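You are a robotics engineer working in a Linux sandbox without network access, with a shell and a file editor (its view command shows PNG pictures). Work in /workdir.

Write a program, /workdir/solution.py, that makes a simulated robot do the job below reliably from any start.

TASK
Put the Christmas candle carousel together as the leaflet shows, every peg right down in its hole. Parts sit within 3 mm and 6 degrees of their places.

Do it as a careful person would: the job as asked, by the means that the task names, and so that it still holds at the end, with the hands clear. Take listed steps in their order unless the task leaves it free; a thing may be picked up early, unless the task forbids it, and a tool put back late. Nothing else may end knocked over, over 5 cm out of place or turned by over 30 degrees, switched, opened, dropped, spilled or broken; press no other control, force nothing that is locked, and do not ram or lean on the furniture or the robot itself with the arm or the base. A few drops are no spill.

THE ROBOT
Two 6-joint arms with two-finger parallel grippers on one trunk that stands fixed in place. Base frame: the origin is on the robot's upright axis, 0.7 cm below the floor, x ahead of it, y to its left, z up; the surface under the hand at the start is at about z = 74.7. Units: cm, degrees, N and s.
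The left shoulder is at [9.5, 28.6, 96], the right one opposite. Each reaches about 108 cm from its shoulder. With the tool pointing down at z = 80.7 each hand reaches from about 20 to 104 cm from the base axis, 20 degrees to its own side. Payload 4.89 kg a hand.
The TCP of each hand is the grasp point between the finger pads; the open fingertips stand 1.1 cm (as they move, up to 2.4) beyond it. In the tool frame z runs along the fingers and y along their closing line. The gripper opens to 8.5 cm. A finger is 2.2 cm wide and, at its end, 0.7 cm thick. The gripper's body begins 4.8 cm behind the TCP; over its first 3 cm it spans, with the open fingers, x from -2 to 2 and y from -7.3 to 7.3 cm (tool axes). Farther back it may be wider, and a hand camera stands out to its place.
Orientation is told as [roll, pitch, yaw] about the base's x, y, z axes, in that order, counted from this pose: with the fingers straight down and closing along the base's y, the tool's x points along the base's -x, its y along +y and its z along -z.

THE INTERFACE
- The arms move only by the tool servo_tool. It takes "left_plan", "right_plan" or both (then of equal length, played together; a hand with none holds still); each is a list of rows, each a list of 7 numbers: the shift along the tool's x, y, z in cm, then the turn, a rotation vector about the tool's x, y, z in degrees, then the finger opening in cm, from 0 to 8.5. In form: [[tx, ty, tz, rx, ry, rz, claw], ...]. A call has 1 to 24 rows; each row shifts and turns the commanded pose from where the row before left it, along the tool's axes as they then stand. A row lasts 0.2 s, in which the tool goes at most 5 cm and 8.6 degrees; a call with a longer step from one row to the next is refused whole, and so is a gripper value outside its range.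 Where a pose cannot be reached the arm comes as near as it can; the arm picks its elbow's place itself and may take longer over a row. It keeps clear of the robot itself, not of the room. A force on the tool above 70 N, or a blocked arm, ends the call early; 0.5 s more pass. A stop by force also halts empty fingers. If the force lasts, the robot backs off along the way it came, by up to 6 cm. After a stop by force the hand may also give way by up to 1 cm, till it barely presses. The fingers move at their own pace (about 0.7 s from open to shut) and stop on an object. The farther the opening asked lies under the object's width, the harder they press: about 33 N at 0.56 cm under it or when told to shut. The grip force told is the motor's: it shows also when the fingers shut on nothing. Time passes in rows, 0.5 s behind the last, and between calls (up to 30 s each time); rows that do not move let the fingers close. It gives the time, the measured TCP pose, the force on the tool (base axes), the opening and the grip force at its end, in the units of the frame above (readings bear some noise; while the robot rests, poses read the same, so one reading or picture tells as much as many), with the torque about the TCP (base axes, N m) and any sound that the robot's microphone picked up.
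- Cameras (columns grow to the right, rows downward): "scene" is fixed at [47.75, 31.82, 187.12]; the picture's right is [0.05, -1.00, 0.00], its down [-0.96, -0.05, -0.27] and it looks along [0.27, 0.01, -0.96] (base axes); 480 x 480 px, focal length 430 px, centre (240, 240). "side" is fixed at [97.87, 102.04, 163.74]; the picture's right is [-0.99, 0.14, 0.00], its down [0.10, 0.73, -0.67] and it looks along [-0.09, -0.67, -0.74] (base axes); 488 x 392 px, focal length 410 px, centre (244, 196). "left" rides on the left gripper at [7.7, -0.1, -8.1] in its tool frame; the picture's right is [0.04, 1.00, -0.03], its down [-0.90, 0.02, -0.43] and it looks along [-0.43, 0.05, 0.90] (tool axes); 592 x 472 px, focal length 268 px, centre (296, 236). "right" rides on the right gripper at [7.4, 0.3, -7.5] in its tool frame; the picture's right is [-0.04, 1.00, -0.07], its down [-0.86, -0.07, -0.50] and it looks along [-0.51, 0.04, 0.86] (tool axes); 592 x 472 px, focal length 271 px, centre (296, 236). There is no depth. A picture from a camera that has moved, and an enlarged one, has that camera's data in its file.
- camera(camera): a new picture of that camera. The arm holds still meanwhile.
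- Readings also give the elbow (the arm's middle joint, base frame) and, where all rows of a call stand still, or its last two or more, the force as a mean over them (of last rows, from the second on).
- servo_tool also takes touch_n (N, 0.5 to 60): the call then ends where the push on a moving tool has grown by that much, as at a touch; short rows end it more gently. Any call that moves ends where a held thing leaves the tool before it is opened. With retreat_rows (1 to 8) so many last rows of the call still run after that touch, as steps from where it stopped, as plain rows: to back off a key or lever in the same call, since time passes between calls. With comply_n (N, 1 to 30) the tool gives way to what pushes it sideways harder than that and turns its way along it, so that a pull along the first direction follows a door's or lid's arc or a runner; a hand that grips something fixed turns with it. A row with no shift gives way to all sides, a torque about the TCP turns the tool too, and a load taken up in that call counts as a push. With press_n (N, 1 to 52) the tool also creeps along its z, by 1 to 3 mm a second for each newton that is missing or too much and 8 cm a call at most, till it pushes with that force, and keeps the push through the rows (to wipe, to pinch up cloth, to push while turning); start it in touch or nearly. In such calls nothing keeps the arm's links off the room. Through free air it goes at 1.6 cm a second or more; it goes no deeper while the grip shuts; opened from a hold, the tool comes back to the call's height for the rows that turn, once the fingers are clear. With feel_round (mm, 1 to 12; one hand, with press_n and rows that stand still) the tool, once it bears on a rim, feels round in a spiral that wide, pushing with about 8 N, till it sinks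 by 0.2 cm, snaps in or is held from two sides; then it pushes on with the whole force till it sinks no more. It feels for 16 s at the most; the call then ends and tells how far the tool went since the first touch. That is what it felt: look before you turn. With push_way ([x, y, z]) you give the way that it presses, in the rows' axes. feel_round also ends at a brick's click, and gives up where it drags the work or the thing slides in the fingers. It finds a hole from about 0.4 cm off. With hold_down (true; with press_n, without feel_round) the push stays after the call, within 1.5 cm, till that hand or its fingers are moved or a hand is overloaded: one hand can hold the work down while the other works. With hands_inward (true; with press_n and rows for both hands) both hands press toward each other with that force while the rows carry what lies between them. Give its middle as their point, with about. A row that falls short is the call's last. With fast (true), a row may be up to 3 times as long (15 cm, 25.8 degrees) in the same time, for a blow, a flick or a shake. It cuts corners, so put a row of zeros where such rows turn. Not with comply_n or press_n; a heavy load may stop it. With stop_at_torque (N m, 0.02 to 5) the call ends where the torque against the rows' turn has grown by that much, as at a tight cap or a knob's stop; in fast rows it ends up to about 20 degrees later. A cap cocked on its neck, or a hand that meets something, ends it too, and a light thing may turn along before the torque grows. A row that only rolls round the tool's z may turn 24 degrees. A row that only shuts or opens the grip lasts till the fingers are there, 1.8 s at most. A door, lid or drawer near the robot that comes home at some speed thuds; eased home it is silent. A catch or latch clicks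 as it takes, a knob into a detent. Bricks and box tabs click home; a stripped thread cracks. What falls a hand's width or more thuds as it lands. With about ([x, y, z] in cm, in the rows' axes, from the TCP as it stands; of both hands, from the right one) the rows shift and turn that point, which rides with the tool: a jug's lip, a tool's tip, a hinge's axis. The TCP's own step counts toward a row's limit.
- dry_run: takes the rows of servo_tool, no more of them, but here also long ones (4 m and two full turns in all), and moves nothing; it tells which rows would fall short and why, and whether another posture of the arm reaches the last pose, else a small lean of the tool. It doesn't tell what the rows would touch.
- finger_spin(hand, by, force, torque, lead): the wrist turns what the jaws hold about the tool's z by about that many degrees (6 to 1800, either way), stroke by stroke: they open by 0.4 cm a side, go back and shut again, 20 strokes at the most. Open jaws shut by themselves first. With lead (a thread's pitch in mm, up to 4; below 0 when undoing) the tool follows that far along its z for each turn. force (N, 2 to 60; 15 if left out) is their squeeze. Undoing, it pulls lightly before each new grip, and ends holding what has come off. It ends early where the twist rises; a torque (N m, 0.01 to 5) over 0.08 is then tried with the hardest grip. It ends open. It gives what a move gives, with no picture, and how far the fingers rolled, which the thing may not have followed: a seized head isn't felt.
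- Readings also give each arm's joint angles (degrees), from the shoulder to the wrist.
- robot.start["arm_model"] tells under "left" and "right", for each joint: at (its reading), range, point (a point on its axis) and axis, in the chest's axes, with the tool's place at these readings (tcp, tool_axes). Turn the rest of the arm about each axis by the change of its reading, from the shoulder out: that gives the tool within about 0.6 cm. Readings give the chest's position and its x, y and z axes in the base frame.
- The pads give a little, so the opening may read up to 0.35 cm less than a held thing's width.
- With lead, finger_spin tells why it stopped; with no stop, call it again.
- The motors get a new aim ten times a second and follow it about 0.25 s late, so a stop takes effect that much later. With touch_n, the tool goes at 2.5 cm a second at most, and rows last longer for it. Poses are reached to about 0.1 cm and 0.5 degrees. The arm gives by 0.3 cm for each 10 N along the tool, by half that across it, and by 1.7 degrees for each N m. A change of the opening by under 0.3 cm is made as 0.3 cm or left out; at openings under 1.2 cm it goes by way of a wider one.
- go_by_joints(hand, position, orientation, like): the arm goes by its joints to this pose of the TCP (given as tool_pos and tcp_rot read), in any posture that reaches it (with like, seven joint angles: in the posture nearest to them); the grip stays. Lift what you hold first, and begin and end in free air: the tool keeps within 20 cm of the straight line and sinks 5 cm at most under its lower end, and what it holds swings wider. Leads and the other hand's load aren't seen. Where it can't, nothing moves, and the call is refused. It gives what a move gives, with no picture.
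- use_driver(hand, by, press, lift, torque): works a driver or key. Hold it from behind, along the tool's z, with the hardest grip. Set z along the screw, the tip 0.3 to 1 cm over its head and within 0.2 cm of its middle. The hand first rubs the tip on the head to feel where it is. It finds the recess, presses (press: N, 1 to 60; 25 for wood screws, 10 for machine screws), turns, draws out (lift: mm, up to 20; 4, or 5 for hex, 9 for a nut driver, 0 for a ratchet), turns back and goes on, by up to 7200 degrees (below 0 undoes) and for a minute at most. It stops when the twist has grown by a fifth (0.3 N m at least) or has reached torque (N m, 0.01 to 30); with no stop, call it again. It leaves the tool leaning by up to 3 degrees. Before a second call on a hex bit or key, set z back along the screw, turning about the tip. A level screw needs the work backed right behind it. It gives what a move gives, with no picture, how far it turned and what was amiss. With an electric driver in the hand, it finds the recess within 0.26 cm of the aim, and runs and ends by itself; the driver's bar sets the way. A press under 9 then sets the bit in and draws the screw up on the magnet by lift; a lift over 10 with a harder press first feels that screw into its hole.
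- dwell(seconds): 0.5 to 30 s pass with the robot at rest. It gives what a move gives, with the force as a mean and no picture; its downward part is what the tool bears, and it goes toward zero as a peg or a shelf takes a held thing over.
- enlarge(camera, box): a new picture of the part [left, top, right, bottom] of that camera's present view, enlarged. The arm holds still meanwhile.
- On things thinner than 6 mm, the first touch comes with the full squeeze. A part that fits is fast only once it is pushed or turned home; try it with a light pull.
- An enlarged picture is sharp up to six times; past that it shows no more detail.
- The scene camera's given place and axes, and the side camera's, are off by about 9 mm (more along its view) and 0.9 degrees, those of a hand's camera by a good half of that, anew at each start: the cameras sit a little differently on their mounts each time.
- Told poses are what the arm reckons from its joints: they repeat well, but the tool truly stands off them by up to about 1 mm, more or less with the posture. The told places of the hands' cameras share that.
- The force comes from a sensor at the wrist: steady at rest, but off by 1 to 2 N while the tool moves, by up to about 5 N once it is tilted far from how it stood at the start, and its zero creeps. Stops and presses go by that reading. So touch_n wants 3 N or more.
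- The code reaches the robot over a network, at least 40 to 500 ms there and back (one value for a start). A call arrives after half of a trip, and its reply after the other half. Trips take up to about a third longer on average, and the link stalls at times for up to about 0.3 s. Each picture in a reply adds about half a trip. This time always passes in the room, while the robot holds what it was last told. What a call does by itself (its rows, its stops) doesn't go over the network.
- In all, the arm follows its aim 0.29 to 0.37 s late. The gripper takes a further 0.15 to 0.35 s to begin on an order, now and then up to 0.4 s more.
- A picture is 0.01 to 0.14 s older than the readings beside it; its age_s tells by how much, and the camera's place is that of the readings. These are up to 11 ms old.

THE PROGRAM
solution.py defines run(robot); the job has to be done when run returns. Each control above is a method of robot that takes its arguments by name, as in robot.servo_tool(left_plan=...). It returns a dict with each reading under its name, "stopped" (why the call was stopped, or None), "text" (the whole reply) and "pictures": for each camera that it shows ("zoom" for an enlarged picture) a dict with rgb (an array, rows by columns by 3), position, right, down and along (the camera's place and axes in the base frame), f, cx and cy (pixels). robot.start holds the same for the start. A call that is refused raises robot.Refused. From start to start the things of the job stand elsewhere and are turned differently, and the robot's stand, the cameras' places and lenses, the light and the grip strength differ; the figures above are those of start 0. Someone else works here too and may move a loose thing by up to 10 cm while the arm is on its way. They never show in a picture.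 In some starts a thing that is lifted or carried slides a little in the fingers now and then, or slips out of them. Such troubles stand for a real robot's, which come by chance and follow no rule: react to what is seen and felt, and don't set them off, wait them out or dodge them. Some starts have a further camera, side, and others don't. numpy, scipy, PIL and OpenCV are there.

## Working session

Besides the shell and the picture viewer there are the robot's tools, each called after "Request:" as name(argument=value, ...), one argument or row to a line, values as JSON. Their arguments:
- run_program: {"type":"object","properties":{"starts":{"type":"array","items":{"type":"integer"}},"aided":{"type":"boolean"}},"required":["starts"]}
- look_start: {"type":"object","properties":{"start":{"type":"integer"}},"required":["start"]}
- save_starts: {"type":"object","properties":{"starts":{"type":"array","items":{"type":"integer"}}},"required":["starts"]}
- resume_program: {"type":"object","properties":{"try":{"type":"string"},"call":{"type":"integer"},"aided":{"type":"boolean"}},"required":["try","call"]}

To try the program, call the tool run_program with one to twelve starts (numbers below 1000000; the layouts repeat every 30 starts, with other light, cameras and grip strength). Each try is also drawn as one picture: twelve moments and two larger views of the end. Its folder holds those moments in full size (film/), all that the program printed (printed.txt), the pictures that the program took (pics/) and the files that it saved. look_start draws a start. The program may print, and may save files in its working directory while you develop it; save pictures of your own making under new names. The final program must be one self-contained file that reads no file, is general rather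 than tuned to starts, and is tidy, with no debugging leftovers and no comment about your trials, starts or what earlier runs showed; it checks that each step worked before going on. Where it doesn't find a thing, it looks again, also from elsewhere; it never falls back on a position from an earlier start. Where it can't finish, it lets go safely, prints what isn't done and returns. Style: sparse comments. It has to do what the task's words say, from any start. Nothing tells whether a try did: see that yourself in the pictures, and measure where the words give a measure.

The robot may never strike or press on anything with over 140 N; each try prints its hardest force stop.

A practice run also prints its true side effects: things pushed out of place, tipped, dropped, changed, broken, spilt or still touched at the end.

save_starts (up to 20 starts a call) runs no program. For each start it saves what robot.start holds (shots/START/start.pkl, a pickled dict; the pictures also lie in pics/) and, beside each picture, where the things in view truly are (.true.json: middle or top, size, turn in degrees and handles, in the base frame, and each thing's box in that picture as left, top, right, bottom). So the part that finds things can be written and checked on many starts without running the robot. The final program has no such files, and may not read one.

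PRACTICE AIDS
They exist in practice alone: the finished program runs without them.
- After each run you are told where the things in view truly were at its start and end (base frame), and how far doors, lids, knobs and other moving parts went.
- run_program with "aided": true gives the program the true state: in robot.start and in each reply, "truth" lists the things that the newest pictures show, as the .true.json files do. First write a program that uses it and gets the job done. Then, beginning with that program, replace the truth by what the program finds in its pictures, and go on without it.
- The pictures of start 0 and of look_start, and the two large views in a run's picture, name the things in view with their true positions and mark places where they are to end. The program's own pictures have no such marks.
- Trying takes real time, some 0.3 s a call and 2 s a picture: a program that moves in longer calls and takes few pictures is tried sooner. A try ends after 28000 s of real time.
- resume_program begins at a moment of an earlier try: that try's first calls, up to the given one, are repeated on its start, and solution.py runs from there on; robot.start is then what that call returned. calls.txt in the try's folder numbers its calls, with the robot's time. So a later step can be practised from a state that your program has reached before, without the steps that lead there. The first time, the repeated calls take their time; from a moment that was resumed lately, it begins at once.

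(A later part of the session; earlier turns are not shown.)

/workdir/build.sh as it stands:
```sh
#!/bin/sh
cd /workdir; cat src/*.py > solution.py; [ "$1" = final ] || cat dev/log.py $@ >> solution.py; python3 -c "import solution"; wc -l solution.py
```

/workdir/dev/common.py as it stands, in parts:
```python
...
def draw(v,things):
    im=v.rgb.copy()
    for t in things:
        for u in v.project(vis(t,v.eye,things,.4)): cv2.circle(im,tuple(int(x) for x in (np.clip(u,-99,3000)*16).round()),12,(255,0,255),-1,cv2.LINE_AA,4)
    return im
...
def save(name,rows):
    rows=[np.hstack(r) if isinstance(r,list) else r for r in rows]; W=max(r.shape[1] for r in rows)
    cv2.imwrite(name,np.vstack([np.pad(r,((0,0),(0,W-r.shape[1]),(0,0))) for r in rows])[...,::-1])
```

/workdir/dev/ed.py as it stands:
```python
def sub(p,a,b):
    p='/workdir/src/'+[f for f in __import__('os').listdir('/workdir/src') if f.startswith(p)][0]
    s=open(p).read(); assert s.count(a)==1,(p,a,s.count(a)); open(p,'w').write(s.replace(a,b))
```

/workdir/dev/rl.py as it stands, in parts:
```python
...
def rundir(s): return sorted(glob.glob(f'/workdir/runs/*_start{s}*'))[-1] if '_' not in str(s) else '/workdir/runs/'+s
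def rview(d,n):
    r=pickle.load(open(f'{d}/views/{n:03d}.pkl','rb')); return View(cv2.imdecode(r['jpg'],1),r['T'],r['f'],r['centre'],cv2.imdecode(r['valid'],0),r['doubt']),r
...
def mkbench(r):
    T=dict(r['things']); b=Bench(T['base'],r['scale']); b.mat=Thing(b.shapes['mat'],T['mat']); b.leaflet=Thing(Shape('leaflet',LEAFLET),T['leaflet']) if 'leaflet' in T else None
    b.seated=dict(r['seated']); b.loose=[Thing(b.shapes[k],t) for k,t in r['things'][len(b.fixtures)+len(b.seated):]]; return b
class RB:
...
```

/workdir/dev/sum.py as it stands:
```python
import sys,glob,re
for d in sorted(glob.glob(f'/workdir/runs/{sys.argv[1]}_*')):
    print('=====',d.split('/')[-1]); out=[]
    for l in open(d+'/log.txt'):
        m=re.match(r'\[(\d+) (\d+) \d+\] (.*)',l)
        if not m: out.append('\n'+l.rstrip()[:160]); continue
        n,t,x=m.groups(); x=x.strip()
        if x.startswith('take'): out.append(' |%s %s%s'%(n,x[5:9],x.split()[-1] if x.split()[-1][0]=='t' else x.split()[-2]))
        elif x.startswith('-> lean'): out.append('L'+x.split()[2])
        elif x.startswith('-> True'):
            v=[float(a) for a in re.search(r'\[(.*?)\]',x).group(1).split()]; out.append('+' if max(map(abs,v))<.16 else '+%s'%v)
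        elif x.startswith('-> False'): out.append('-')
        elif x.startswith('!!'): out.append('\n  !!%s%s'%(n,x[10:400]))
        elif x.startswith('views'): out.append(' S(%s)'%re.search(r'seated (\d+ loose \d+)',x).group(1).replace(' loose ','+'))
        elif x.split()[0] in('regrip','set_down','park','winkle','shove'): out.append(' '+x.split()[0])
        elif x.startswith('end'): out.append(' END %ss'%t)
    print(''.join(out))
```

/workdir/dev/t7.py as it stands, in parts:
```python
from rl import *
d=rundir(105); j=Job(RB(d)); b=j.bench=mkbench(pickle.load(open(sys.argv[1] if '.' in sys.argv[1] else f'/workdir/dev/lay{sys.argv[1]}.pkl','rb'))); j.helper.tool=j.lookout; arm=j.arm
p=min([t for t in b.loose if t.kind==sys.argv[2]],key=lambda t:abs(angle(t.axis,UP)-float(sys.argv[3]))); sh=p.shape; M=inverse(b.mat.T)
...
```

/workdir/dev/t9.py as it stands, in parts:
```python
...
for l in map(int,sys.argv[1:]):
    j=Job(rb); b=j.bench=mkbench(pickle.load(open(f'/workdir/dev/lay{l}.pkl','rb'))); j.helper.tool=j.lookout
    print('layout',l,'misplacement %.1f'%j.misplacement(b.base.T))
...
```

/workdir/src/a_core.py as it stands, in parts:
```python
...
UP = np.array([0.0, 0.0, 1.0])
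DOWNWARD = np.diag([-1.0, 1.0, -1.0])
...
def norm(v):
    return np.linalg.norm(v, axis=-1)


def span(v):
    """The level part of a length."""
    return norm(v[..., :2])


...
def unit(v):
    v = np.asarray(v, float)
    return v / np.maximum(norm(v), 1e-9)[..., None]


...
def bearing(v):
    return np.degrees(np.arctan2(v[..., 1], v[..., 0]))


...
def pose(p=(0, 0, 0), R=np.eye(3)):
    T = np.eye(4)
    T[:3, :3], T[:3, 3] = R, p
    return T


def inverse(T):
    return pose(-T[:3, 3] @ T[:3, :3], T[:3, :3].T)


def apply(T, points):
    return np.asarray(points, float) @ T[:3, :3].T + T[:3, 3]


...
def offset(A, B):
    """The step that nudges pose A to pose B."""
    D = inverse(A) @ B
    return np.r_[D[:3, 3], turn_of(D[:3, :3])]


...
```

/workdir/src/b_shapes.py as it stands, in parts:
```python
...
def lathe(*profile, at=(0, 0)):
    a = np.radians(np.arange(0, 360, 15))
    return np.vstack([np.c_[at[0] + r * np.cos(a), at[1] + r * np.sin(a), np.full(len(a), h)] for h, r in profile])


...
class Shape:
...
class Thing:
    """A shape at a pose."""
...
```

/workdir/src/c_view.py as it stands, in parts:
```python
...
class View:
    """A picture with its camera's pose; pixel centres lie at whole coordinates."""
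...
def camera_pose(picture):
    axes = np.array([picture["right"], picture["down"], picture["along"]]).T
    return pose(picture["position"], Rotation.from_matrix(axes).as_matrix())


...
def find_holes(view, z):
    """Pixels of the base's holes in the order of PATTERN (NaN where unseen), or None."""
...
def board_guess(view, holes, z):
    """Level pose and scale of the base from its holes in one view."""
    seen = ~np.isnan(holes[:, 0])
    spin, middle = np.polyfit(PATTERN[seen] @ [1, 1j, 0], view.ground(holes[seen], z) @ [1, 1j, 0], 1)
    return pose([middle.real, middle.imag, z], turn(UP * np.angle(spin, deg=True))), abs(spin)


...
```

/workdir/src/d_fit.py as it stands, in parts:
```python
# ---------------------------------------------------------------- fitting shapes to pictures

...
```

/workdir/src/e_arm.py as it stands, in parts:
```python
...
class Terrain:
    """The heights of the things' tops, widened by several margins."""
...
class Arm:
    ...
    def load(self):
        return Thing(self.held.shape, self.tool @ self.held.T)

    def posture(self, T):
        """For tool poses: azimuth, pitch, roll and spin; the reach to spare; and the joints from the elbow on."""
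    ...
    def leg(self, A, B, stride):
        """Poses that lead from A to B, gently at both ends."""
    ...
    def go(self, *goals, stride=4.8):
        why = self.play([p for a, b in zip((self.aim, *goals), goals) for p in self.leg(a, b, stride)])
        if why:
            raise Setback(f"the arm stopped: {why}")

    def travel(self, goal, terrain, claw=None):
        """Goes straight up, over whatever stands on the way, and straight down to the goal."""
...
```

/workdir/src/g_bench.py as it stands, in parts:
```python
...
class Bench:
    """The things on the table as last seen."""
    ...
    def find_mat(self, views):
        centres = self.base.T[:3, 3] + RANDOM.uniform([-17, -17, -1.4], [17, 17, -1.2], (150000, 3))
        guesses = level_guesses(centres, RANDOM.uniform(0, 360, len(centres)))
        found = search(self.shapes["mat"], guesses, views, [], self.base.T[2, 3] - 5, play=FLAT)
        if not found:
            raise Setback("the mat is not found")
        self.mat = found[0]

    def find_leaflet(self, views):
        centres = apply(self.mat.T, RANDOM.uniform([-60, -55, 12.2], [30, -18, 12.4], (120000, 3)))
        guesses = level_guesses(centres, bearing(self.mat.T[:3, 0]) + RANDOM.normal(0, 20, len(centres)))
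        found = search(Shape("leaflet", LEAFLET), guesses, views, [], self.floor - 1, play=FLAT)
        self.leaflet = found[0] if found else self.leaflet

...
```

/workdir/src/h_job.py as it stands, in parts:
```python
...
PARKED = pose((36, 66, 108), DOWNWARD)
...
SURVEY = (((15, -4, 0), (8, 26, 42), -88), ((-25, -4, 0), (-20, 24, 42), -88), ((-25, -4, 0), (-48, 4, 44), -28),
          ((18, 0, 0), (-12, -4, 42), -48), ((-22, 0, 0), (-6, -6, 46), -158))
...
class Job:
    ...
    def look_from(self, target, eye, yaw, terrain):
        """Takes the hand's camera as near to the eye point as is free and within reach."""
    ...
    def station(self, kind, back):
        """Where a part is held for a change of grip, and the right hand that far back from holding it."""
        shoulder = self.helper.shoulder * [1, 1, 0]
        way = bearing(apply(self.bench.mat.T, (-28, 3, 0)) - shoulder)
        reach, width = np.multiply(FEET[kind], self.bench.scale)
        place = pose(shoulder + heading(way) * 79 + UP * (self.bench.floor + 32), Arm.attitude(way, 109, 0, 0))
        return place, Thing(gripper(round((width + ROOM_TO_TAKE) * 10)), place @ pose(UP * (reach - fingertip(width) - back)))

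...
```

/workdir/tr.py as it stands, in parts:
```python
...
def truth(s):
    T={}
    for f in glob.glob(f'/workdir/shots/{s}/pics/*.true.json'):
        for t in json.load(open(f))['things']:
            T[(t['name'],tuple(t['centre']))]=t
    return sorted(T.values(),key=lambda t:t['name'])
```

```bash
cd /workdir && cat dev/ed.py && python3 - <<'E'
import sys; sys.path.insert(0,'dev')
from ed import sub
sub('h',"""PARKED = pose((36, 66, 108), DOWNWARD)
LOOKOUT, WATCHED = np.array([38.0, -34.0, 107.0]), np.array([68.0, 18.0, 88.0])
""","""PARKED, HELPER_PARKED = pose((36, 66, 108), DOWNWARD), pose((45, -38, 109), DOWNWARD)
# The right hand's view in the mat's frame: the point looked at and the eye.
LOOKOUT = (-18, -3, 12), (-77, -17, 31)
""")
sub('h',"""        ahead = unit(WATCHED - LOOKOUT)
        right = unit(np.cross(UP, ahead))
        self.lookout = pose(LOOKOUT, np.c_[right, np.cross(ahead, right), ahead]) @ inverse(self.observer.mount)
        self.bench, self.top, self.bad_spots = None, None, []

    def terrain(self, *without):
        return Terrain([t for t in self.bench.things + [self.helper.hand] if t not in without], self.bench.floor)
""","""        self.bench, self.top, self.lookout, self.bad_spots = None, None, None, []

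    def terrain(self, *without, raised=0):
        things = self.bench.things + [self.lookout, self.helper.hand]
        return Terrain([thing for thing in things if thing not in without], self.bench.floor + raised)

    def post_helper(self):
        \"\"\"Sends the right hand to its lookout, and notes the space that the left arm has to leave it.\"\"\"
        target, eye = apply(self.bench.mat.T, LOOKOUT)
        ahead, right = unit(target - eye), unit(np.cross(UP, target - eye))
        tool = pose(eye, np.c_[right, np.cross(ahead, right), ahead]) @ inverse(self.observer.mount)
        self.lookout = Thing(Shape("lookout", [("grey", lathe((-30, 13), (-5, 13), (6, 9)))]), tool)
        self.helper.go(tool)
""")
sub('h',"""        self.helper.go(self.lookout)
        self.arm.travel(PARKED, Terrain([], guess + 16))""","""        self.helper.go(HELPER_PARKED)
        self.arm.travel(PARKED, Terrain([], guess + 16))""")
sub('h',"""        above_all = Terrain(rough.fixtures + [self.helper.hand], guess + (17 if rough.leaflet else 25))
""","""        self.post_helper()
        above_all = self.terrain(raised=20 if rough.leaflet else 28)
""")
sub('h',"Terrain(bench.things + [self.helper.hand], bench.floor + 22)","self.terrain(raised=22)")
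sub('h',"span(spots - self.lookout[:3, 3])","span(spots - self.lookout.T[:3, 3])")
sub('h',"""        terrain = Terrain(self.bench.things + [a.hand for a in (self.arm, self.helper) if a is not arm], self.bench.floor)
""","""        terrain = self.terrain() if arm is self.arm else Terrain(self.bench.things + [self.arm.hand], self.bench.floor)
""")
sub('h',"""        if norm(offset(helper.aim, self.lookout)) > 0.1:
            helper.go(helper.aim @ pose(-UP * (8 if helper.aim[2, 2] > -0.9 else 20)), self.lookout)""","""        if norm(offset(helper.aim, self.lookout.T)) > 0.1:
            helper.go(helper.aim @ pose(-UP * (8 if helper.aim[2, 2] > -0.9 else 20)), self.lookout.T)""")
E
grep -n lookout src/*.py | cut -c1-150; python3 - <<'E'
import pickle,glob
for s in range(30):
    st=pickle.load(open(f'/workdir/shots/{s}/start.pkl','rb')); print(s,st['left_tool_pos'],st['left_tcp_rot'],st['right_tool_pos'],st['right_tcp_rot'])
E
```

```text
def sub(p,a,b):
    p='/workdir/src/'+[f for f in __import__('os').listdir('/workdir/src') if f.startswith(p)][0]
    s=open(p).read(); assert s.count(a)==1,(p,a,s.count(a)); open(p,'w').write(s.replace(a,b))
src/h_job.py:27:        self.bench, self.top, self.lookout, self.bad_spots = None, None, None, []
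src/h_job.py:30:        things = self.bench.things + [self.lookout, self.helper.hand]
src/h_job.py:34:        """Sends the right hand to its lookout, and notes the space that the left arm has to leave it."""
src/h_job.py:38:        self.lookout = Thing(Shape("lookout", [("grey", lathe((-30, 13), (-5, 13), (6, 9)))]), tool)
src/h_job.py:184:        worth += 0.25 * np.minimum(span(spots - self.lookout.T[:3, 3]), 24)
src/h_job.py:266:        if norm(offset(helper.aim, self.lookout.T)) > 0.1:
src/h_job.py:267:            helper.go(helper.aim @ pose(-UP * (8 if helper.aim[2, 2] > -0.9 else 20)), self.lookout.T)
0 [58.45, 41.84, 104.57] [0.0, 0.0, 0.0] [55.72, -5.83, 107.09] [0.1, 0.0, 0.0]
1 [59.69, 48.34, 101.86] [0.0, 0.0, 0.1] [55.64, -6.65, 103.3] [0.1, 0.0, 0.1]
2 [46.78, 52.79, 104.4] [0.0, 0.0, 0.0] [55.68, -6.52, 100.44] [0.0, 0.1, 0.1]
3 [55.23, 48.07, 101.1] [0.0, 0.0, 0.0] [59.13, -10.71, 104.63] [0.0, -0.1, 0.0]
4 [61.47, 28.64, 106.17] [0.0, 0.2, 0.1] [54.95, -11.14, 107.87] [0.0, 0.0, 0.0]
5 [52.16, 39.18, 108.71] [0.0, 0.0, 0.2] [55.3, -9.26, 101.68] [0.1, -0.1, 0.1]
6 [54.6, 38.2, 101.7] [0.0, 0.0, 0.0] [55.01, -10.84, 104.21] [0.0, 0.0, 0.0]
7 [60.58, 52.98, 101.21] [0.0, 0.0, -0.1] [67.76, -17.04, 101.23] [0.0, 0.0, -0.1]
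8 [60.87, 49.62, 102.61] [0.0, -0.1, 0.0] [55.94, -2.54, 107.15] [0.1, 0.0, 0.1]
9 [62.64, 37.52, 101.4] [0.0, 0.0, 0.0] [54.03, -14.92, 104.37] [0.0, 0.0, 0.0]
10 [61.25, 35.69, 107.85] [0.0, 0.0, 0.0] [55.06, -10.56, 100.85] [0.0, 0.0, 0.0]
11 [67.55, 37.25, 104.73] [0.0, 0.0, 0.0] [54.08, -14.94, 107.44] [0.0, -0.1, 0.1]
12 [63.55, 39.49, 102.82] [0.0, 0.0, 0.0] [64.57, -16.97, 101.36] [0.0, 0.0, -0.1]
13 [45.2, 41.12, 102.8] [0.0, 0.0, 0.0] [54.66, -12.51, 105.47] [0.0, 0.0, 0.0]
14 [54.11, 48.65, 100.86] [0.0, 0.0, 0.0] [55.89, -4.12, 104.45] [0.0, 0.0, 0.0]
15 [60.72, 51.9, 108.35] [0.0, 0.0, 0.0] [55.92, -3.96, 105.68] [0.0, 0.0, 0.0]
16 [48.43, 41.44, 104.71] [0.0, 0.0, 0.0] [55.74, -5.86, 107.88] [0.1, -0.1, 0.0]
17 [51.39, 35.45, 99.88] [0.0, 0.0, 0.0] [65.35, -17.23, 100.47] [0.0, 0.0, -0.1]
18 [58.35, 30.68, 102.94] [-0.1, -0.1, -0.1] [61.36, -8.69, 100.54] [0.0, 0.0, 0.0]
19 [62.65, 46.04, 108.36] [0.0, 0.0, -0.1] [66.17, -22.08, 99.29] [0.0, 0.0, -0.1]
20 [66.06, 35.96, 105.02] [-0.1, -0.1, 0.0] [65.69, -29.92, 103.53] [0.0, 0.0, 0.0]
21 [52.31, 32.2, 108.19] [0.0, 0.0, 0.0] [63.09, -7.16, 99.94] [0.0, -0.1, -0.1]
22 [61.13, 49.82, 100.58] [0.1, -0.1, 0.0] [54.93, -11.43, 103.21] [0.0, 0.0, 0.0]
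23 [49.11, 41.2, 106.2] [0.0, 0.1, -0.1] [63.49, -10.07, 100.98] [0.0, 0.0, 0.0]
24 [59.4, 34.74, 110.0] [0.0, 0.1, -0.1] [62.08, -12.29, 101.93] [0.1, 0.1, -0.1]
25 [60.04, 35.6, 104.7] [0.0, -0.1, -0.1] [54.29, -13.84, 104.74] [0.0, 0.0, 0.0]
26 [47.1, 41.0, 108.54] [0.1, 0.1, 0.0] [55.77, -5.43, 105.85] [0.1, 0.0, 0.1]
27 [46.61, 49.44, 108.19] [-0.2, 0.1, 0.1] [63.7, -11.41, 100.11] [0.0, 0.0, 0.1]
28 [53.48, 37.82, 103.03] [0.0, -0.1, -0.1] [54.85, -11.55, 107.63] [0.0, 0.0, 0.0]
29 [48.45, 41.12, 109.23] [0.0, 0.0, 0.0] [55.86, -4.27, 103.71] [0.0, 0.0, 0.1]
```

```bash
cd /workdir && ./build.sh && cat > /tmp/a.py <<'E'
import sys; sys.path.insert(0,'/workdir/dev')
from rl import *
d=rundir(140); rb=RB(d)
for l in [0,10,20,27]:
    j=Job(rb); b=j.bench=mkbench(pickle.load(open(f'/workdir/dev/lay{l}.pkl','rb')))
    def go(T): j.helper.tool=T
    j.helper.go=go; j.post_helper(); print(l,j.lookout.T[:3,3],j.helper.posture(j.lookout.T)[:2],span(j.helper.posture(j.lookout.T)[2][1]-j.helper.shoulder))
    j.arm.travel=lambda g,t,c:print('  ',apply(inverse(b.mat.T),(g@j.wrist.mount)[:3,3]))
    for target,eye,yaw in SURVEY: j.look_from(apply(b.mat.T,target),apply(b.mat.T,eye),yaw+bearing(b.mat.T[:3,0]),j.terrain(raised=22))
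E
python3 /tmp/a.py
```

```text
1676 solution.py
0 [ 45.01 -26.16 106.87] (array([-22.96,   0.29,  42.68,  87.03]), np.float64(46.96979442911276)) 19.654632369399966
   [ 8. 26. 42.]
   [-20.  24.  42.]
   [-48.   4.  44.]
   [-12.  -4.  42.]
   [-6.53 -5.15 46.  ]
10 [ 45.21 -29.74 106.9 ] (array([-29.02,  -4.83,  42.46,  94.59]), np.float64(46.073614559401975)) 19.885171954077407
   [ 8. 26. 42.]
   [-20.  24.  42.]
   [-48.   4.  44.]
   [-12.  -4.  42.]
   [-6.99 -4.26 46.  ]
20 [ 52.61 -42.97 106.15] (array([-40.28, -11.57,  41.38, 104.66]), np.float64(39.27147754212665)) 30.030433100394173
   [ 8. 26. 42.]
   [-20.  24.  42.]
   [-48.   4.  44.]
   [-16.38   6.09  42.  ]
   [-11.58   5.74  46.  ]
27 [ 42.82 -20.36 105.17] (array([-13.52,   7.34,  42.17,  76.58]), np.float64(50.01563979365497)) 18.528913602075665
   [ 8. 26. 42.]
   [-20.  24.  42.]
   [-48.   4.  44.]
   [-12.  -4.  42.]
   [-6. -6. 46.]
```

Request:
run_program(
  starts=[170,151,153,154,155,156],
)

```text
start 170: the program ran to its end; ended at 905 s after 564 calls; force stops 0; side effects: none; picture: runs/017_start170/film.png
truly, at the start (base frame, cm): carousel fan middle [111.4, 40.8, 77.7], turned -170.0 degrees; carousel roof middle [89.9, 30.6, 76.5], turned -131.0 degrees; snowman turntable middle [109.0, 19.2, 83.9], turned -50.0 degrees; carousel base middle [95.7, 11.4, 76.2], turned -48.0 degrees; carousel pillar middle [85.9, -5.7, 81.6], turned -70.0 degrees; candle holder middle [54.7, 0.5, 75.2], turned -139.0 degrees; carousel candle middle [79.3, 0.8, 78.5], turned -175.0 degrees; wooden fir tree middle [57.7, -7.7, 78.4], turned 101.0 degrees; carousel pillar middle [81.0, -10.6, 81.6], turned -154.0 degrees; candle holder middle [79.9, 22.2, 76.6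], turned 174.0 degrees; carousel candle middle [73.9, -4.8, 78.5], turned 140.0 degrees; wooden fir tree middle [76.7, 7.1, 78.4], turned -18.0 degrees; carousel pillar middle [76.1, -15.4, 81.6], turned -135.0 degrees; candle holder middle [62.3, 4.6, 76.6], turned 48.0 degrees; carousel candle middle [71.3, -10.5, 78.5], turned -135.0 degrees; wooden fir tree middle [87.0, -1.8, 78.4], turned 37.0 degrees
truly, at the end (base frame, cm): carousel fan middle [81.1, 17.0, 94.3], turned 167.0 degrees; carousel roof middle [81.1, 17.0, 88.8], turned -138.0 degrees; snowman turntable middle [81.1, 17.0, 84.7], turned -45.0 degrees; carousel base middle [81.1, 17.0, 76.2], turned -48.0 degrees; carousel pillar middle [75.5, 17.3, 82.3], turned -55.0 degrees; candle holder middle [81.7, 27.1, 77.6], turned -33.0 degrees; carousel candle middle [80.5, 6.8, 80.8], turned 138.0 degrees; wooden fir tree middle [76.1, 22.4, 79.3], turned 81.0 degrees; carousel pillar middle [81.4, 22.5, 82.3], turned 178.0 degrees; candle holder middle [70.9, 17.5, 77.6], turned 154.0 degrees; carousel candle middle [91.2, 16.4, 80.8], turned -115.0 degrees; wooden fir tree middle [86.0, 11.4, 79.3], turned -167.0 degrees; carousel pillar middle [80.7, 11.4, 82.3], turned -41.0 degrees; candle holder middle [80.5, 6.8, 77.6], turned 6.0 degrees; carousel candle middle [81.7, 27.1, 80.8], turned -39.0 degrees; wooden fir tree middle [86.6, 21.9, 79.3], turned -87.0 degrees
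The carousel is complete.

start 151: the program ran to its end; ended at 742 s after 434 calls; force stops 0; side effects: none; picture: runs/017_start151/film.png
truly, at the start (base frame, cm): carousel fan middle [102.0, 66.4, 78.1], turned 112.0 degrees; carousel roof middle [82.7, 54.2, 76.9], turned -22.0 degrees; snowman turntable middle [97.7, 42.8, 84.2], turned -127.0 degrees; carousel base middle [79.7, 34.2, 76.6], turned -132.0 degrees; carousel pillar middle [73.2, 17.6, 82.0], turned -166.0 degrees; candle holder middle [72.8, 50.5, 77.0], turned -50.0 degrees; carousel candle middle [68.1, 22.2, 78.9], turned 3.0 degrees; wooden fir tree middle [67.2, 42.4, 78.8], turned 127.0 degrees; carousel pillar middle [68.6, 12.5, 82.0], turned -132.0 degrees; candle holder middle [59.1, 18.3, 76.8], turned 151.0 degrees; carousel candle middle [63.5, 17.1, 78.9], turned -144.0 degrees; wooden fir tree middle [65.5, 30.6, 78.8], turned 76.0 degrees; carousel pillar middle [63.9, 7.4, 82.0], turned 93.0 degrees; candle holder middle [45.8, 27.0, 75.6], turned 159.0 degrees; carousel candle middle [58.9, 12.0, 78.9], turned -23.0 degrees; wooden fir tree middle [63.0, 40.3, 78.8], turned -100.0 degrees
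truly, at the end (base frame, cm): carousel fan middle [79.9, 34.1, 94.7], turned 84.0 degrees; carousel roof middle [79.9, 34.3, 89.2], turned -42.0 degrees; snowman turntable middle [79.9, 34.2, 85.1], turned -124.0 degrees; carousel base middle [79.9, 34.2, 76.6], turned -132.0 degrees; carousel pillar middle [85.4, 34.4, 82.8], turned -147.0 degrees; candle holder middle [90.0, 34.7, 78.0], turned -35.0 degrees; carousel candle middle [90.0, 34.7, 81.2], turned 40.0 degrees; wooden fir tree middle [85.3, 29.3, 79.8], turned -112.0 degrees; carousel pillar middle [74.4, 33.9, 82.8], turned -108.0 degrees; candle holder middle [69.8, 33.7, 78.0], turned -163.0 degrees; carousel candle middle [80.4, 24.1, 81.2], turned 164.0 degrees; wooden fir tree middle [84.8, 39.6, 79.8], turned -95.0 degrees; carousel pillar middle [80.2, 28.7, 82.8], turned 177.0 degrees; candle holder middle [79.4, 44.3, 78.0], turned -99.0 degrees; carousel candle middle [79.4, 44.2, 81.2], turned 46.0 degrees; wooden fir tree middle [75.0, 28.8, 79.8], turned -72.0 degrees
The carousel is complete.

start 153: the program ran to its end; ended at 673 s after 427 calls; force stops 0; side effects: none; picture: runs/017_start153/film.png
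truly, at the start (base frame, cm): carousel fan middle [104.6, 53.8, 77.6], turned 179.0 degrees; carousel roof middle [70.5, 50.1, 76.5], turned -148.0 degrees; snowman turntable middle [94.7, 37.4, 82.3], turned 47.0 degrees; carousel base middle [77.0, 33.6, 76.2], turned -127.0 degrees; carousel pillar middle [70.6, 16.4, 81.3], turned -44.0 degrees; candle holder middle [48.2, 15.4, 76.3], turned -58.0 degrees; carousel candle middle [65.5, 20.6, 78.4], turned 46.0 degrees; wooden fir tree middle [58.1, 32.7, 78.3], turned 170.0 degrees; carousel pillar middle [66.4, 11.3, 81.3], turned -129.0 degrees; candle holder middle [48.2, 27.7, 75.2], turned -8.0 degrees; carousel candle middle [61.3, 15.5, 78.4], turned -129.0 degrees; wooden fir tree middle [64.2, 42.2, 78.3], turned 16.0 degrees; carousel pillar middle [59.5, 6.5, 81.1], turned -175.0 degrees; candle holder middle [42.9, 22.6, 75.2], turned 37.0 degrees; carousel candle middle [55.5, 12.0, 78.4], turned -44.0 degrees; wooden fir tree middle [40.8, 10.9, 78.3], turned 15.0 degrees
truly, at the end (base frame, cm): carousel fan middle [77.0, 33.6, 93.5], turned 179.0 degrees; carousel roof middle [76.9, 33.6, 88.2], turned -127.0 degrees; snowman turntable middle [77.0, 33.6, 84.3], turned 37.0 degrees; carousel base middle [77.0, 33.6, 76.2], turned -127.0 degrees; carousel pillar middle [82.3, 34.4, 82.1], turned -34.0 degrees; candle holder middle [67.4, 32.4, 77.5], turned -11.0 degrees; carousel candle middle [75.6, 43.2, 80.6], turned -9.0 degrees; wooden fir tree middle [81.2, 39.3, 79.2], turned 36.0 degrees; carousel pillar middle [76.3, 38.9, 82.1], turned -33.0 degrees; candle holder middle [78.3, 24.0, 77.5], turned -58.0 degrees; carousel candle middle [86.6, 35.0, 80.6], turned -79.0 degrees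; wooden fir tree middle [82.6, 29.4, 79.2], turned 147.0 degrees; carousel pillar middle [71.7, 32.9, 82.1], turned -154.0 degrees; candle holder middle [75.6, 43.2, 77.5], turned 160.0 degrees; carousel candle middle [67.4, 32.4, 80.6], turned -20.0 degrees; wooden fir tree middle [72.7, 28.1, 79.2], turned 107.0 degrees
The carousel is complete.

start 154: the program ran to its end; ended at 53 s after 72 calls; force stops 0; side effects: none; picture: runs/017_start154/film.png
truly, at the start (base frame, cm): carousel fan middle [107.5, 45.8, 77.9], turned 4.0 degrees; carousel roof middle [86.7, 39.7, 76.7], turned 96.0 degrees; snowman turntable middle [95.3, 25.5, 83.9], turned 176.0 degrees; carousel base middle [82.9, 17.5, 76.4], turned -143.0 degrees; carousel pillar middle [73.2, 0.2, 81.5], turned 134.0 degrees; candle holder middle [50.3, -10.6, 76.8], turned -76.0 degrees; carousel candle middle [68.3, 8.0, 78.7], turned 91.0 degrees; wooden fir tree middle [50.8, 6.4, 78.6], turned 31.0 degrees; carousel pillar middle [67.0, -1.5, 81.7], turned -143.0 degrees; candle holder middle [73.9, 33.0, 76.8], turned 135.0 degrees; carousel candle middle [63.2, 6.9, 78.7], turned -89.0 degrees; wooden fir tree middle [60.7, 13.7, 78.6], turned 151.0 degrees; carousel pillar middle [61.5, -5.6, 81.7], turned -64.0 degrees; candle holder middle [37.6, 3.1, 75.4], turned 144.0 degrees; carousel candle middle [57.4, -0.1, 78.7], turned -34.0 degrees; wooden fir tree middle [69.1, 11.9, 78.6], turned -38.0 degrees
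truly, at the end (base frame, cm): carousel fan middle [107.5, 45.8, 77.9], turned 4.0 degrees; carousel roof middle [86.7, 39.7, 76.7], turned 96.0 degrees; snowman turntable middle [95.3, 25.5, 83.9], turned 176.0 degrees; carousel base middle [82.9, 17.5, 76.4], turned -143.0 degrees; carousel pillar middle [73.2, 0.2, 81.5], turned 134.0 degrees; candle holder middle [50.3, -10.6, 76.8], turned -76.0 degrees; carousel candle middle [68.3, 8.0, 78.7], turned 91.0 degrees; wooden fir tree middle [50.8, 6.4, 78.6], turned 31.0 degrees; carousel pillar middle [67.0, -1.5, 81.7], turned -143.0 degrees; candle holder middle [73.9, 33.0, 76.8], turned 135.0 degrees; carousel candle middle [63.2, 6.9, 78.7], turned -89.0 degrees; wooden fir tree middle [60.7, 13.7, 78.6], turned 151.0 degrees; carousel pillar middle [61.5, -5.6, 81.7], turned -64.0 degrees; candle holder middle [37.6, 3.1, 75.4], turned 144.0 degrees; carousel candle middle [57.4, -0.1, 78.7], turned -34.0 degrees; wooden fir tree middle [69.1, 11.9, 78.6], turned -38.0 degrees
Looking again: the arm stopped: it fell short
Looking again: the arm stopped: it fell short
Looking again: the arm stopped: it fell short
Looking again: the arm stopped: it fell short
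Looking again: the arm stopped: it fell short
Looking again: the arm stopped: it fell short
Not done: turntable, pillar, pillar, pillar, pillar, tree, tree, tree, tree, holder, holder, holder, holder, candle, candle, candle, candle, roof, fan

start 155: the program ran to its end; ended at 593 s after 431 calls; force stops 0; side effects: none; picture: runs/017_start155/film.png
truly, at the start (base frame, cm): carousel fan middle [107.0, 52.9, 78.1], turned -156.0 degrees; carousel roof middle [85.3, 47.6, 77.0], turned 35.0 degrees; snowman turntable middle [86.4, 59.7, 84.0], turned 19.0 degrees; carousel base middle [80.6, 27.0, 76.7], turned -130.0 degrees; carousel pillar middle [76.5, 11.7, 81.9], turned -51.0 degrees; candle holder middle [67.1, 39.4, 76.0], turned -160.0 degrees; carousel candle middle [71.4, 15.9, 78.9], turned 2.0 degrees; wooden fir tree middle [92.4, 42.0, 78.8], turned -99.0 degrees; carousel pillar middle [72.3, 6.6, 81.9], turned 157.0 degrees; candle holder middle [63.3, 30.0, 77.1], turned 83.0 degrees; carousel candle middle [67.2, 10.8, 78.9], turned -32.0 degrees; wooden fir tree middle [76.6, 4.9, 77.7], turned 111.0 degrees; carousel pillar middle [68.0, 1.5, 81.9], turned -130.0 degrees; candle holder middle [57.7, 29.2, 75.7], turned -25.0 degrees; carousel candle middle [62.9, 5.7, 78.9], turned -83.0 degrees; wooden fir tree middle [82.2, 11.8, 77.7], turned 53.0 degrees
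truly, at the end (base frame, cm): carousel fan middle [80.8, 27.1, 94.2], turned -148.0 degrees; carousel roof middle [80.7, 27.2, 88.9], turned 50.0 degrees; snowman turntable middle [80.8, 27.1, 84.9], turned -8.0 degrees; carousel base middle [80.7, 27.1, 76.7], turned -130.0 degrees; carousel pillar middle [75.4, 26.7, 82.6], turned -39.0 degrees; candle holder middle [71.0, 26.3, 78.1], turned -170.0 degrees; carousel candle middle [71.0, 26.3, 81.2], turned 5.0 degrees; wooden fir tree middle [85.3, 32.5, 79.8], turned 120.0 degrees; carousel pillar middle [80.2, 32.5, 82.6], turned -108.0 degrees; candle holder middle [79.9, 36.8, 78.1], turned 12.0 degrees; carousel candle middle [81.6, 17.4, 81.2], turned 60.0 degrees; wooden fir tree middle [86.2, 22.6, 79.8], turned -76.0 degrees; carousel pillar middle [86.1, 27.6, 82.6], turned -107.0 degrees; candle holder middle [81.5, 17.4, 78.1], turned -59.0 degrees; carousel candle middle [79.9, 36.8, 81.2], turned -36.0 degrees; wooden fir tree middle [76.2, 21.7, 79.8], turned 158.0 degrees
The carousel is complete.

start 156: the program ran to its end; ended at 677 s after 418 calls; force stops 0; side effects: none; picture: runs/017_start156/film.png
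truly, at the start (base frame, cm): carousel fan middle [102.6, 64.8, 78.4], turned -140.0 degrees; carousel roof middle [77.1, 61.6, 77.2], turned -54.0 degrees; snowman turntable middle [87.2, 47.7, 84.2], turned -132.0 degrees; carousel base middle [75.2, 34.3, 76.9], turned -117.0 degrees; carousel pillar middle [72.0, 14.6, 81.9], turned 33.0 degrees; candle holder middle [63.0, 42.7, 77.3], turned -63.0 degrees; carousel candle middle [65.7, 20.8, 79.1], turned 178.0 degrees; wooden fir tree middle [71.7, 10.6, 77.9], turned -156.0 degrees; carousel pillar middle [66.8, 11.4, 82.1], turned 146.0 degrees; candle holder middle [58.8, 41.1, 75.9], turned -120.0 degrees; carousel candle middle [58.6, 16.1, 79.1], turned -178.0 degrees; wooden fir tree middle [59.0, 34.5, 79.0], turned -160.0 degrees; carousel pillar middle [62.7, 6.1, 82.1], turned 45.0 degrees; candle holder middle [36.9, 8.6, 76.1], turned -147.0 degrees; carousel candle middle [55.2, 11.6, 79.1], turned -54.0 degrees; wooden fir tree middle [44.2, 2.7, 77.9], turned 143.0 degrees
truly, at the end (base frame, cm): carousel fan middle [75.3, 34.2, 94.5], turned -153.0 degrees; carousel roof middle [75.2, 34.3, 89.1], turned -117.0 degrees; snowman turntable middle [75.2, 34.2, 85.2], turned -143.0 degrees; carousel base middle [75.2, 34.3, 76.9], turned -117.0 degrees; carousel pillar middle [80.3, 35.9, 82.9], turned 47.0 degrees; candle holder middle [65.8, 31.3, 78.2], turned -73.0 degrees; carousel candle middle [65.8, 31.2, 81.4], turned -169.0 degrees; wooden fir tree middle [68.9, 37.5, 80.0], turned -153.0 degrees; carousel pillar middle [73.6, 39.4, 82.9], turned 104.0 degrees; candle holder middle [84.6, 37.3, 78.2], turned -66.0 degrees; carousel candle middle [72.2, 43.6, 81.4], turned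 146.0 degrees; wooden fir tree middle [81.5, 31.0, 80.0], turned -16.0 degrees; carousel pillar middle [70.1, 32.6, 82.9], turned 62.0 degrees; candle holder middle [78.3, 24.9, 78.2], turned -57.0 degrees; carousel candle middle [84.7, 37.3, 81.4], turned -80.0 degrees; wooden fir tree middle [72.0, 27.9, 80.0], turned -180.0 degrees
The carousel is complete.
```

```bash
cd /workdir && python3 dev/sum.py 017 | sed -E 's/\|[0-9]+ (pill|cand|tree|hold)t[0-9]L[0-9]+\+ /./g'; cat runs/017_start154/log.txt | cut -c1-300; head -20 runs/017_start154/calls.txt; cat > /tmp/a.py <<'E'
import sys; sys.path.insert(0,'/workdir/dev')
from rl import *
d=rundir(154); rb=RB(d); v,r=rview(d,1)
h=find_holes(v,77.5); b=Bench(*board_guess(v,h,77.5)); b.find_mat([v]); b.find_leaflet([v]); print(b.mat.T,b.mat.mark)
j=Job(rb); j.bench=b
def go(T): j.helper.tool=T
j.helper.go=go; j.post_helper(); print(j.lookout.T[:3,3],j.helper.posture(j.lookout.T),span(j.helper.posture(j.lookout.T)[2][1]-j.helper.shoulder))
save('v/a.png',[cv2.resize(draw(v,b.things),(720,720),interpolation=cv2.INTER_AREA)])
E
python3 /tmp/a.py
```

```text
===== 017_start151
 S(0+19) |56 turnt0L15+ .|85 pillt180L0+ |100 pillt180L0+ ......|208 holdt47L25+ |224 holdt47L35+ |240 holdt49L50-+ ....S(17+2) |362 rooft1L0+ |377 fan@t0L25+ S(19+0) END 742s
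===== 017_start153
 S(0+19) |56 turnt0L10+ .........|208 holdt47L25+ |223 holdt46L40+ |239 holdt48L30+ ....S(17+2) |355 rooft1L0+ |370 fan@t0L25+ S(19+0) END 673s
===== 017_start154
 END 53s
===== 017_start155
 S(0+19) |56 turnt0L1+ .......|177 treet0L10-+ ...|243 holdt46L25+ ....S(17+2) |359 rooft1L0+ |374 fan@t0L30+ S(19+0) END 593s
===== 017_start156
 S(0+19) |54 turnt0L0+ .....|144 treet0L10-+ .....|240 holdt47L20+ ....S(17+2) |351 rooft1L0+ |366 fan@t1L25+ S(19+0) END 676s
===== 017_start170
 S(0+19) park |56 rooft1L0 set_down park |67 holdt1L0 set_down S(0+19) park |124 treet0L5 set_down park |135 holdt1L0 set_down S(0+19) |190 turnt0L40+ ...........|371 holdt47L25+ ....S(17+2) |485 rooft0L0+ |500 fan@t0L40-+ S(19+0) END 905s
[72 53 89] end cpu 9
1 1.9 s servo_tool
2 5.0 s servo_tool
3 5.0 s enlarge
4 5.1 s enlarge
5 5.2 s enlarge
6 5.3 s enlarge
7 5.4 s enlarge
8 5.4 s enlarge
9 5.5 s enlarge
10 5.6 s enlarge
11 5.7 s enlarge
12 10.0 s servo_tool
13 12.7 s servo_tool
14 13.7 s servo_tool
15 13.7 s enlarge
16 13.8 s enlarge
17 13.9 s enlarge
18 14.0 s enlarge
19 14.1 s enlarge
20 14.2 s enlarge
[[ 0.81 -0.59 -0.   80.36]
 [ 0.59  0.81 -0.   22.69]
 [ 0.    0.    1.   76.04]
 [ 0.    0.    0.    1.  ]] 0.3485351582672033
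[ 35.54 -27.56 108.57] (array([-40.38,   1.94,  50.75,  89.58]), np.float64(53.966230779695806), array([[-22.38, -19.64, 118.22],
       [  6.71, -45.23, 123.54],
       [ 15.39, -35.02, 123.54],
       [ 23.  , -41.5 , 123.88]])) 3.3076175778314316
```

View /workdir/v/a.png

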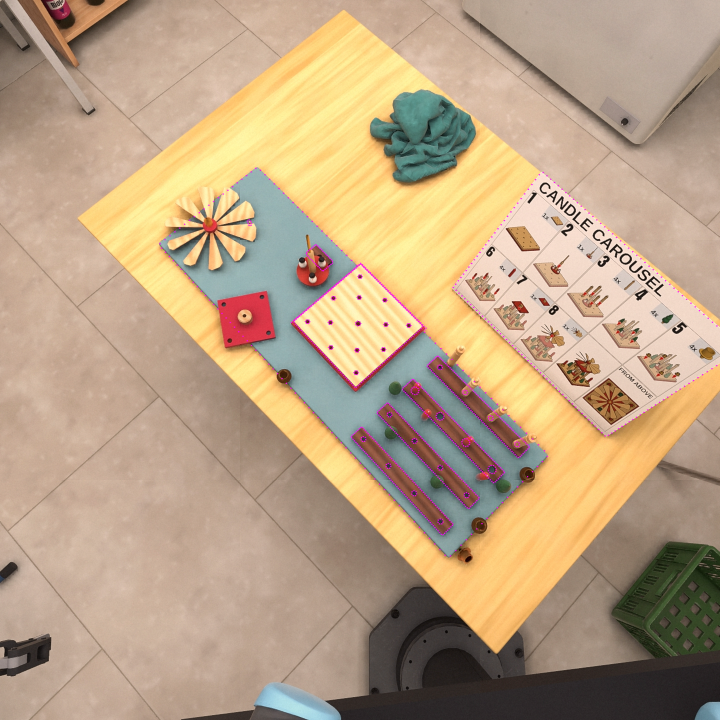

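```bash
cd /workdir && python3 - <<'E'
import sys; sys.path.insert(0,'dev')
from ed import sub
sub('h',"""        target, eye = apply(self.bench.mat.T, LOOKOUT)
        ahead, right = unit(target - eye), unit(np.cross(UP, target - eye))
        tool = pose(eye, np.c_[right, np.cross(ahead, right), ahead]) @ inverse(self.observer.mount)
""","""        for aside in range(30):
            target, eye = apply(self.bench.mat.T, [(-18, -3, 12), (-77, -17 - aside, 31)])
            ahead, right = unit(target - eye), unit(np.cross(UP, target - eye))
            tool = pose(eye, np.c_[right, np.cross(ahead, right), ahead]) @ inverse(self.observer.mount)
            if span(self.helper.posture(tool)[2][1] - self.helper.shoulder) > 17:
                break
""")
sub('h',"""# The right hand's view in the mat's frame: the point looked at and the eye.
LOOKOUT = (-18, -3, 12), (-77, -17, 31)
""","")
E
cat > /tmp/a.py <<'E'
import sys; sys.path.insert(0,'/workdir/dev')
from rl import *
for s in range(30):
    class rb: start=pickle.load(open(f'/workdir/shots/{s}/start.pkl','rb'))
    p=rb.start['pictures']['scene']; rgb=cv2.resize(p['rgb'],None,fx=2,fy=2,interpolation=cv2.INTER_CUBIC)
    v=View(rgb,camera_pose(p),p['f']*2,[p['cx']*2-.5,p['cy']*2-.5],np.pad(np.ones((954,954),'u1'),3))
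    import json
    c=[t['centre'] for f in glob.glob(f'/workdir/shots/{s}/pics/*.true.json') for t in json.load(open(f))['things'] if t['name']=='carousel base'][0]
    b=Bench(pose(np.add(c,[0,0,.96])),1.0); b.find_mat([v])
    j=Job(rb); j.bench=b
    def go(T): j.helper.tool=T
    j.helper.go=go; j.post_helper(); P=j.helper.posture(j.lookout.T)
    path=np.array(j.helper.leg(HELPER_PARKED,j.lookout.T,4.8)+j.helper.leg(j.lookout.T,j.station('tree',8)[1].T,4.8))
    print(s,b.mat.T[:2,3].round(),'%.0f'%bearing(b.mat.T[:3,0]),apply(inverse(b.mat.T),j.lookout.T[:3,3]).round(),P[0].round(),'%.0f'%span(j.helper.posture(path)[2][:,1]-j.helper.shoulder).min())
E
python3 /tmp/a.py
```

```text
0 [78. 32.] 48 [-67. -16.  30.] [-26.   7.  42.  87.] 18
1 [79. 35.] 48 [-67. -14.  32.] [-25.  -2.  51.  90.] 17
2 [77. 37.] 46 [-67. -19.  31.] [-20.   8.  44.  79.] 17
3 [73. 38.] 51 [-66. -16.  31.] [-20.   5.  42.  82.] 18
4 [80. 20.] 37 [-66. -23.  32.] [-52. -25.  41. 123.] 16Traceback (most recent call last):
  File "/tmp/a.py", line 9, in <module>
    b=Bench(pose(np.add(c,[0,0,.96])),1.0); b.find_mat([v])
                                            ~~~~~~~~~~^^^^^
  File "/workdir/src/g_bench.py", line 57, in find_mat
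    raise Setback("the mat is not found")
common.Setback: the mat is not found
```

```bash
cd /workdir && cat > /tmp/a.py <<'E'
import sys; sys.path.insert(0,'/workdir/dev')
from rl import *
for s in range(30):
    class rb: start=pickle.load(open(f'/workdir/shots/{s}/start.pkl','rb'))
    p=rb.start['pictures']['scene']
    v=View(p['rgb'],camera_pose(p),p['f'],[p['cx']-.5,p['cy']-.5],np.pad(np.ones((474,474),'u1'),3))
    import json
    t=[t for f in glob.glob(f'/workdir/shots/{s}/pics/*.true.json') for t in json.load(open(f))['things'] if t['name']=='carousel base'][0]
    b=Bench(pose(np.add(t['centre'],[0,0,.96])),t['size'][0]/19)
    try: b.find_mat([v])
    except Setback: print(s,'no'); continue
    j=Job(rb); j.bench=b
    def go(T): j.helper.tool=T
    j.helper.go=go; j.post_helper(); P=j.helper.posture(j.lookout.T)
    path=np.array(j.helper.leg(HELPER_PARKED,j.lookout.T,4.8)+j.helper.leg(j.lookout.T,j.station('tree',8)[1].T,4.8))
    print(s,b.mat.T[:2,3].round(),'%.0f'%bearing(b.mat.T[:3,0]),apply(inverse(b.mat.T),j.lookout.T[:3,3]).round(),P[0].round(),'%.0f'%span(j.helper.posture(path)[2][:,1]-j.helper.shoulder).min())
E
python3 /tmp/a.py
```

```text
0 [79. 33.] 49 [-67. -15.  30.] [-23.  10.  42.  82.] 18
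1 [79. 36.] 48 [-67. -13.  32.] [-23.   1.  51.  85.] 17
2 [77. 38.] 46 [-67. -19.  31.] [-19.  10.  44.  77.] 17
3 [73. 37.] 51 [-66. -17.  31.] [-21.   3.  43.  86.] 18
4 [80. 20.] 37 [-66. -23.  32.] [-52. -25.  42. 123.] 16
5 [78. 32.] 51 [-67. -14.  32.] [-30. -12.  49.  99.] 22
6 [71. 36.] 52 [-67. -18.  32.] [-33. -10.  51. 103.] 18
7 [83. 33.] 41 [-66. -18.  31.] [-20.   7.  45.  74.] 18
8 [77. 35.] 50 [-67. -13.  32.] [-27.  -6.  52.  97.] 19
9 [77. 30.] 46 [-66. -19.  31.] [-31.  -1.  43.  97.] 18
10 [79. 31.] 48 [-66. -14.  31.] [-27.  -4.  46.  91.] 19
11 [82. 18.] 43 [-66. -15.  31.] [-48. -21.  44. 110.] 18
12 [76. 31.] 47 [-66. -18.  31.] [-32.  -6.  45. 101.] 18
13 [77. 36.] 47 [-66. -20.  33.] [-26.   6.  51.  90.] 18
14 [73. 35.] 51 [-66. -17.  31.] [-26.  -0.  46.  97.] 17
15 [78. 32.] 45 [-68. -19.  32.] [-35. -11.  49. 102.] 17
16 [79. 33.] 44 [-67. -21.  32.] [-33.  -5.  52. 100.] 17
17 [82. 24.] 39 [-67. -23.  32.] [-47. -20.  49. 120.] 17
18 [86. 26.] 42 [-66. -13.  32.] [-28.   0.  46.  85.] 18
19 [83. 26.] 46 [-66. -15.  30.] [-31.  -2.  43.  88.] 21
20 [92. 14.] 44 [-66. -15.  31.] [-40.   1.  46.  97.] 26
21 [79. 32.] 45 [-66. -20.  32.] [-30.   1.  50.  96.] 18
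22 [80. 33.] 46 [-66. -15.  31.] [-21.   7.  42.  73.] 18
23 [76. 32.] 44 [-66. -21.  32.] [-36. -12.  51. 101.] 17
24 [81. 27.] 43 [-66. -20.  32.] [-37.  -3.  49. 102.] 18
25 [75. 34.] 48 [-67. -19.  31.] [-28.  -2.  43.  97.] 17
26 [75. 36.] 52 [-66. -14.  32.] [-22.  -0.  47.  85.] 20
27 [73. 36.] 50 [-66. -17.  32.] [-25.  -0.  48.  86.] 17
28 [79. 29.] 46 [-67. -17.  31.] [-33.  -5.  43. 102.] 17
29 [81. 33.] 48 [-66. -14.  32.] [-23.   0.  48.  82.] 21
```

```bash
cd /workdir && ./build.sh
```

```text
1677 solution.py
```

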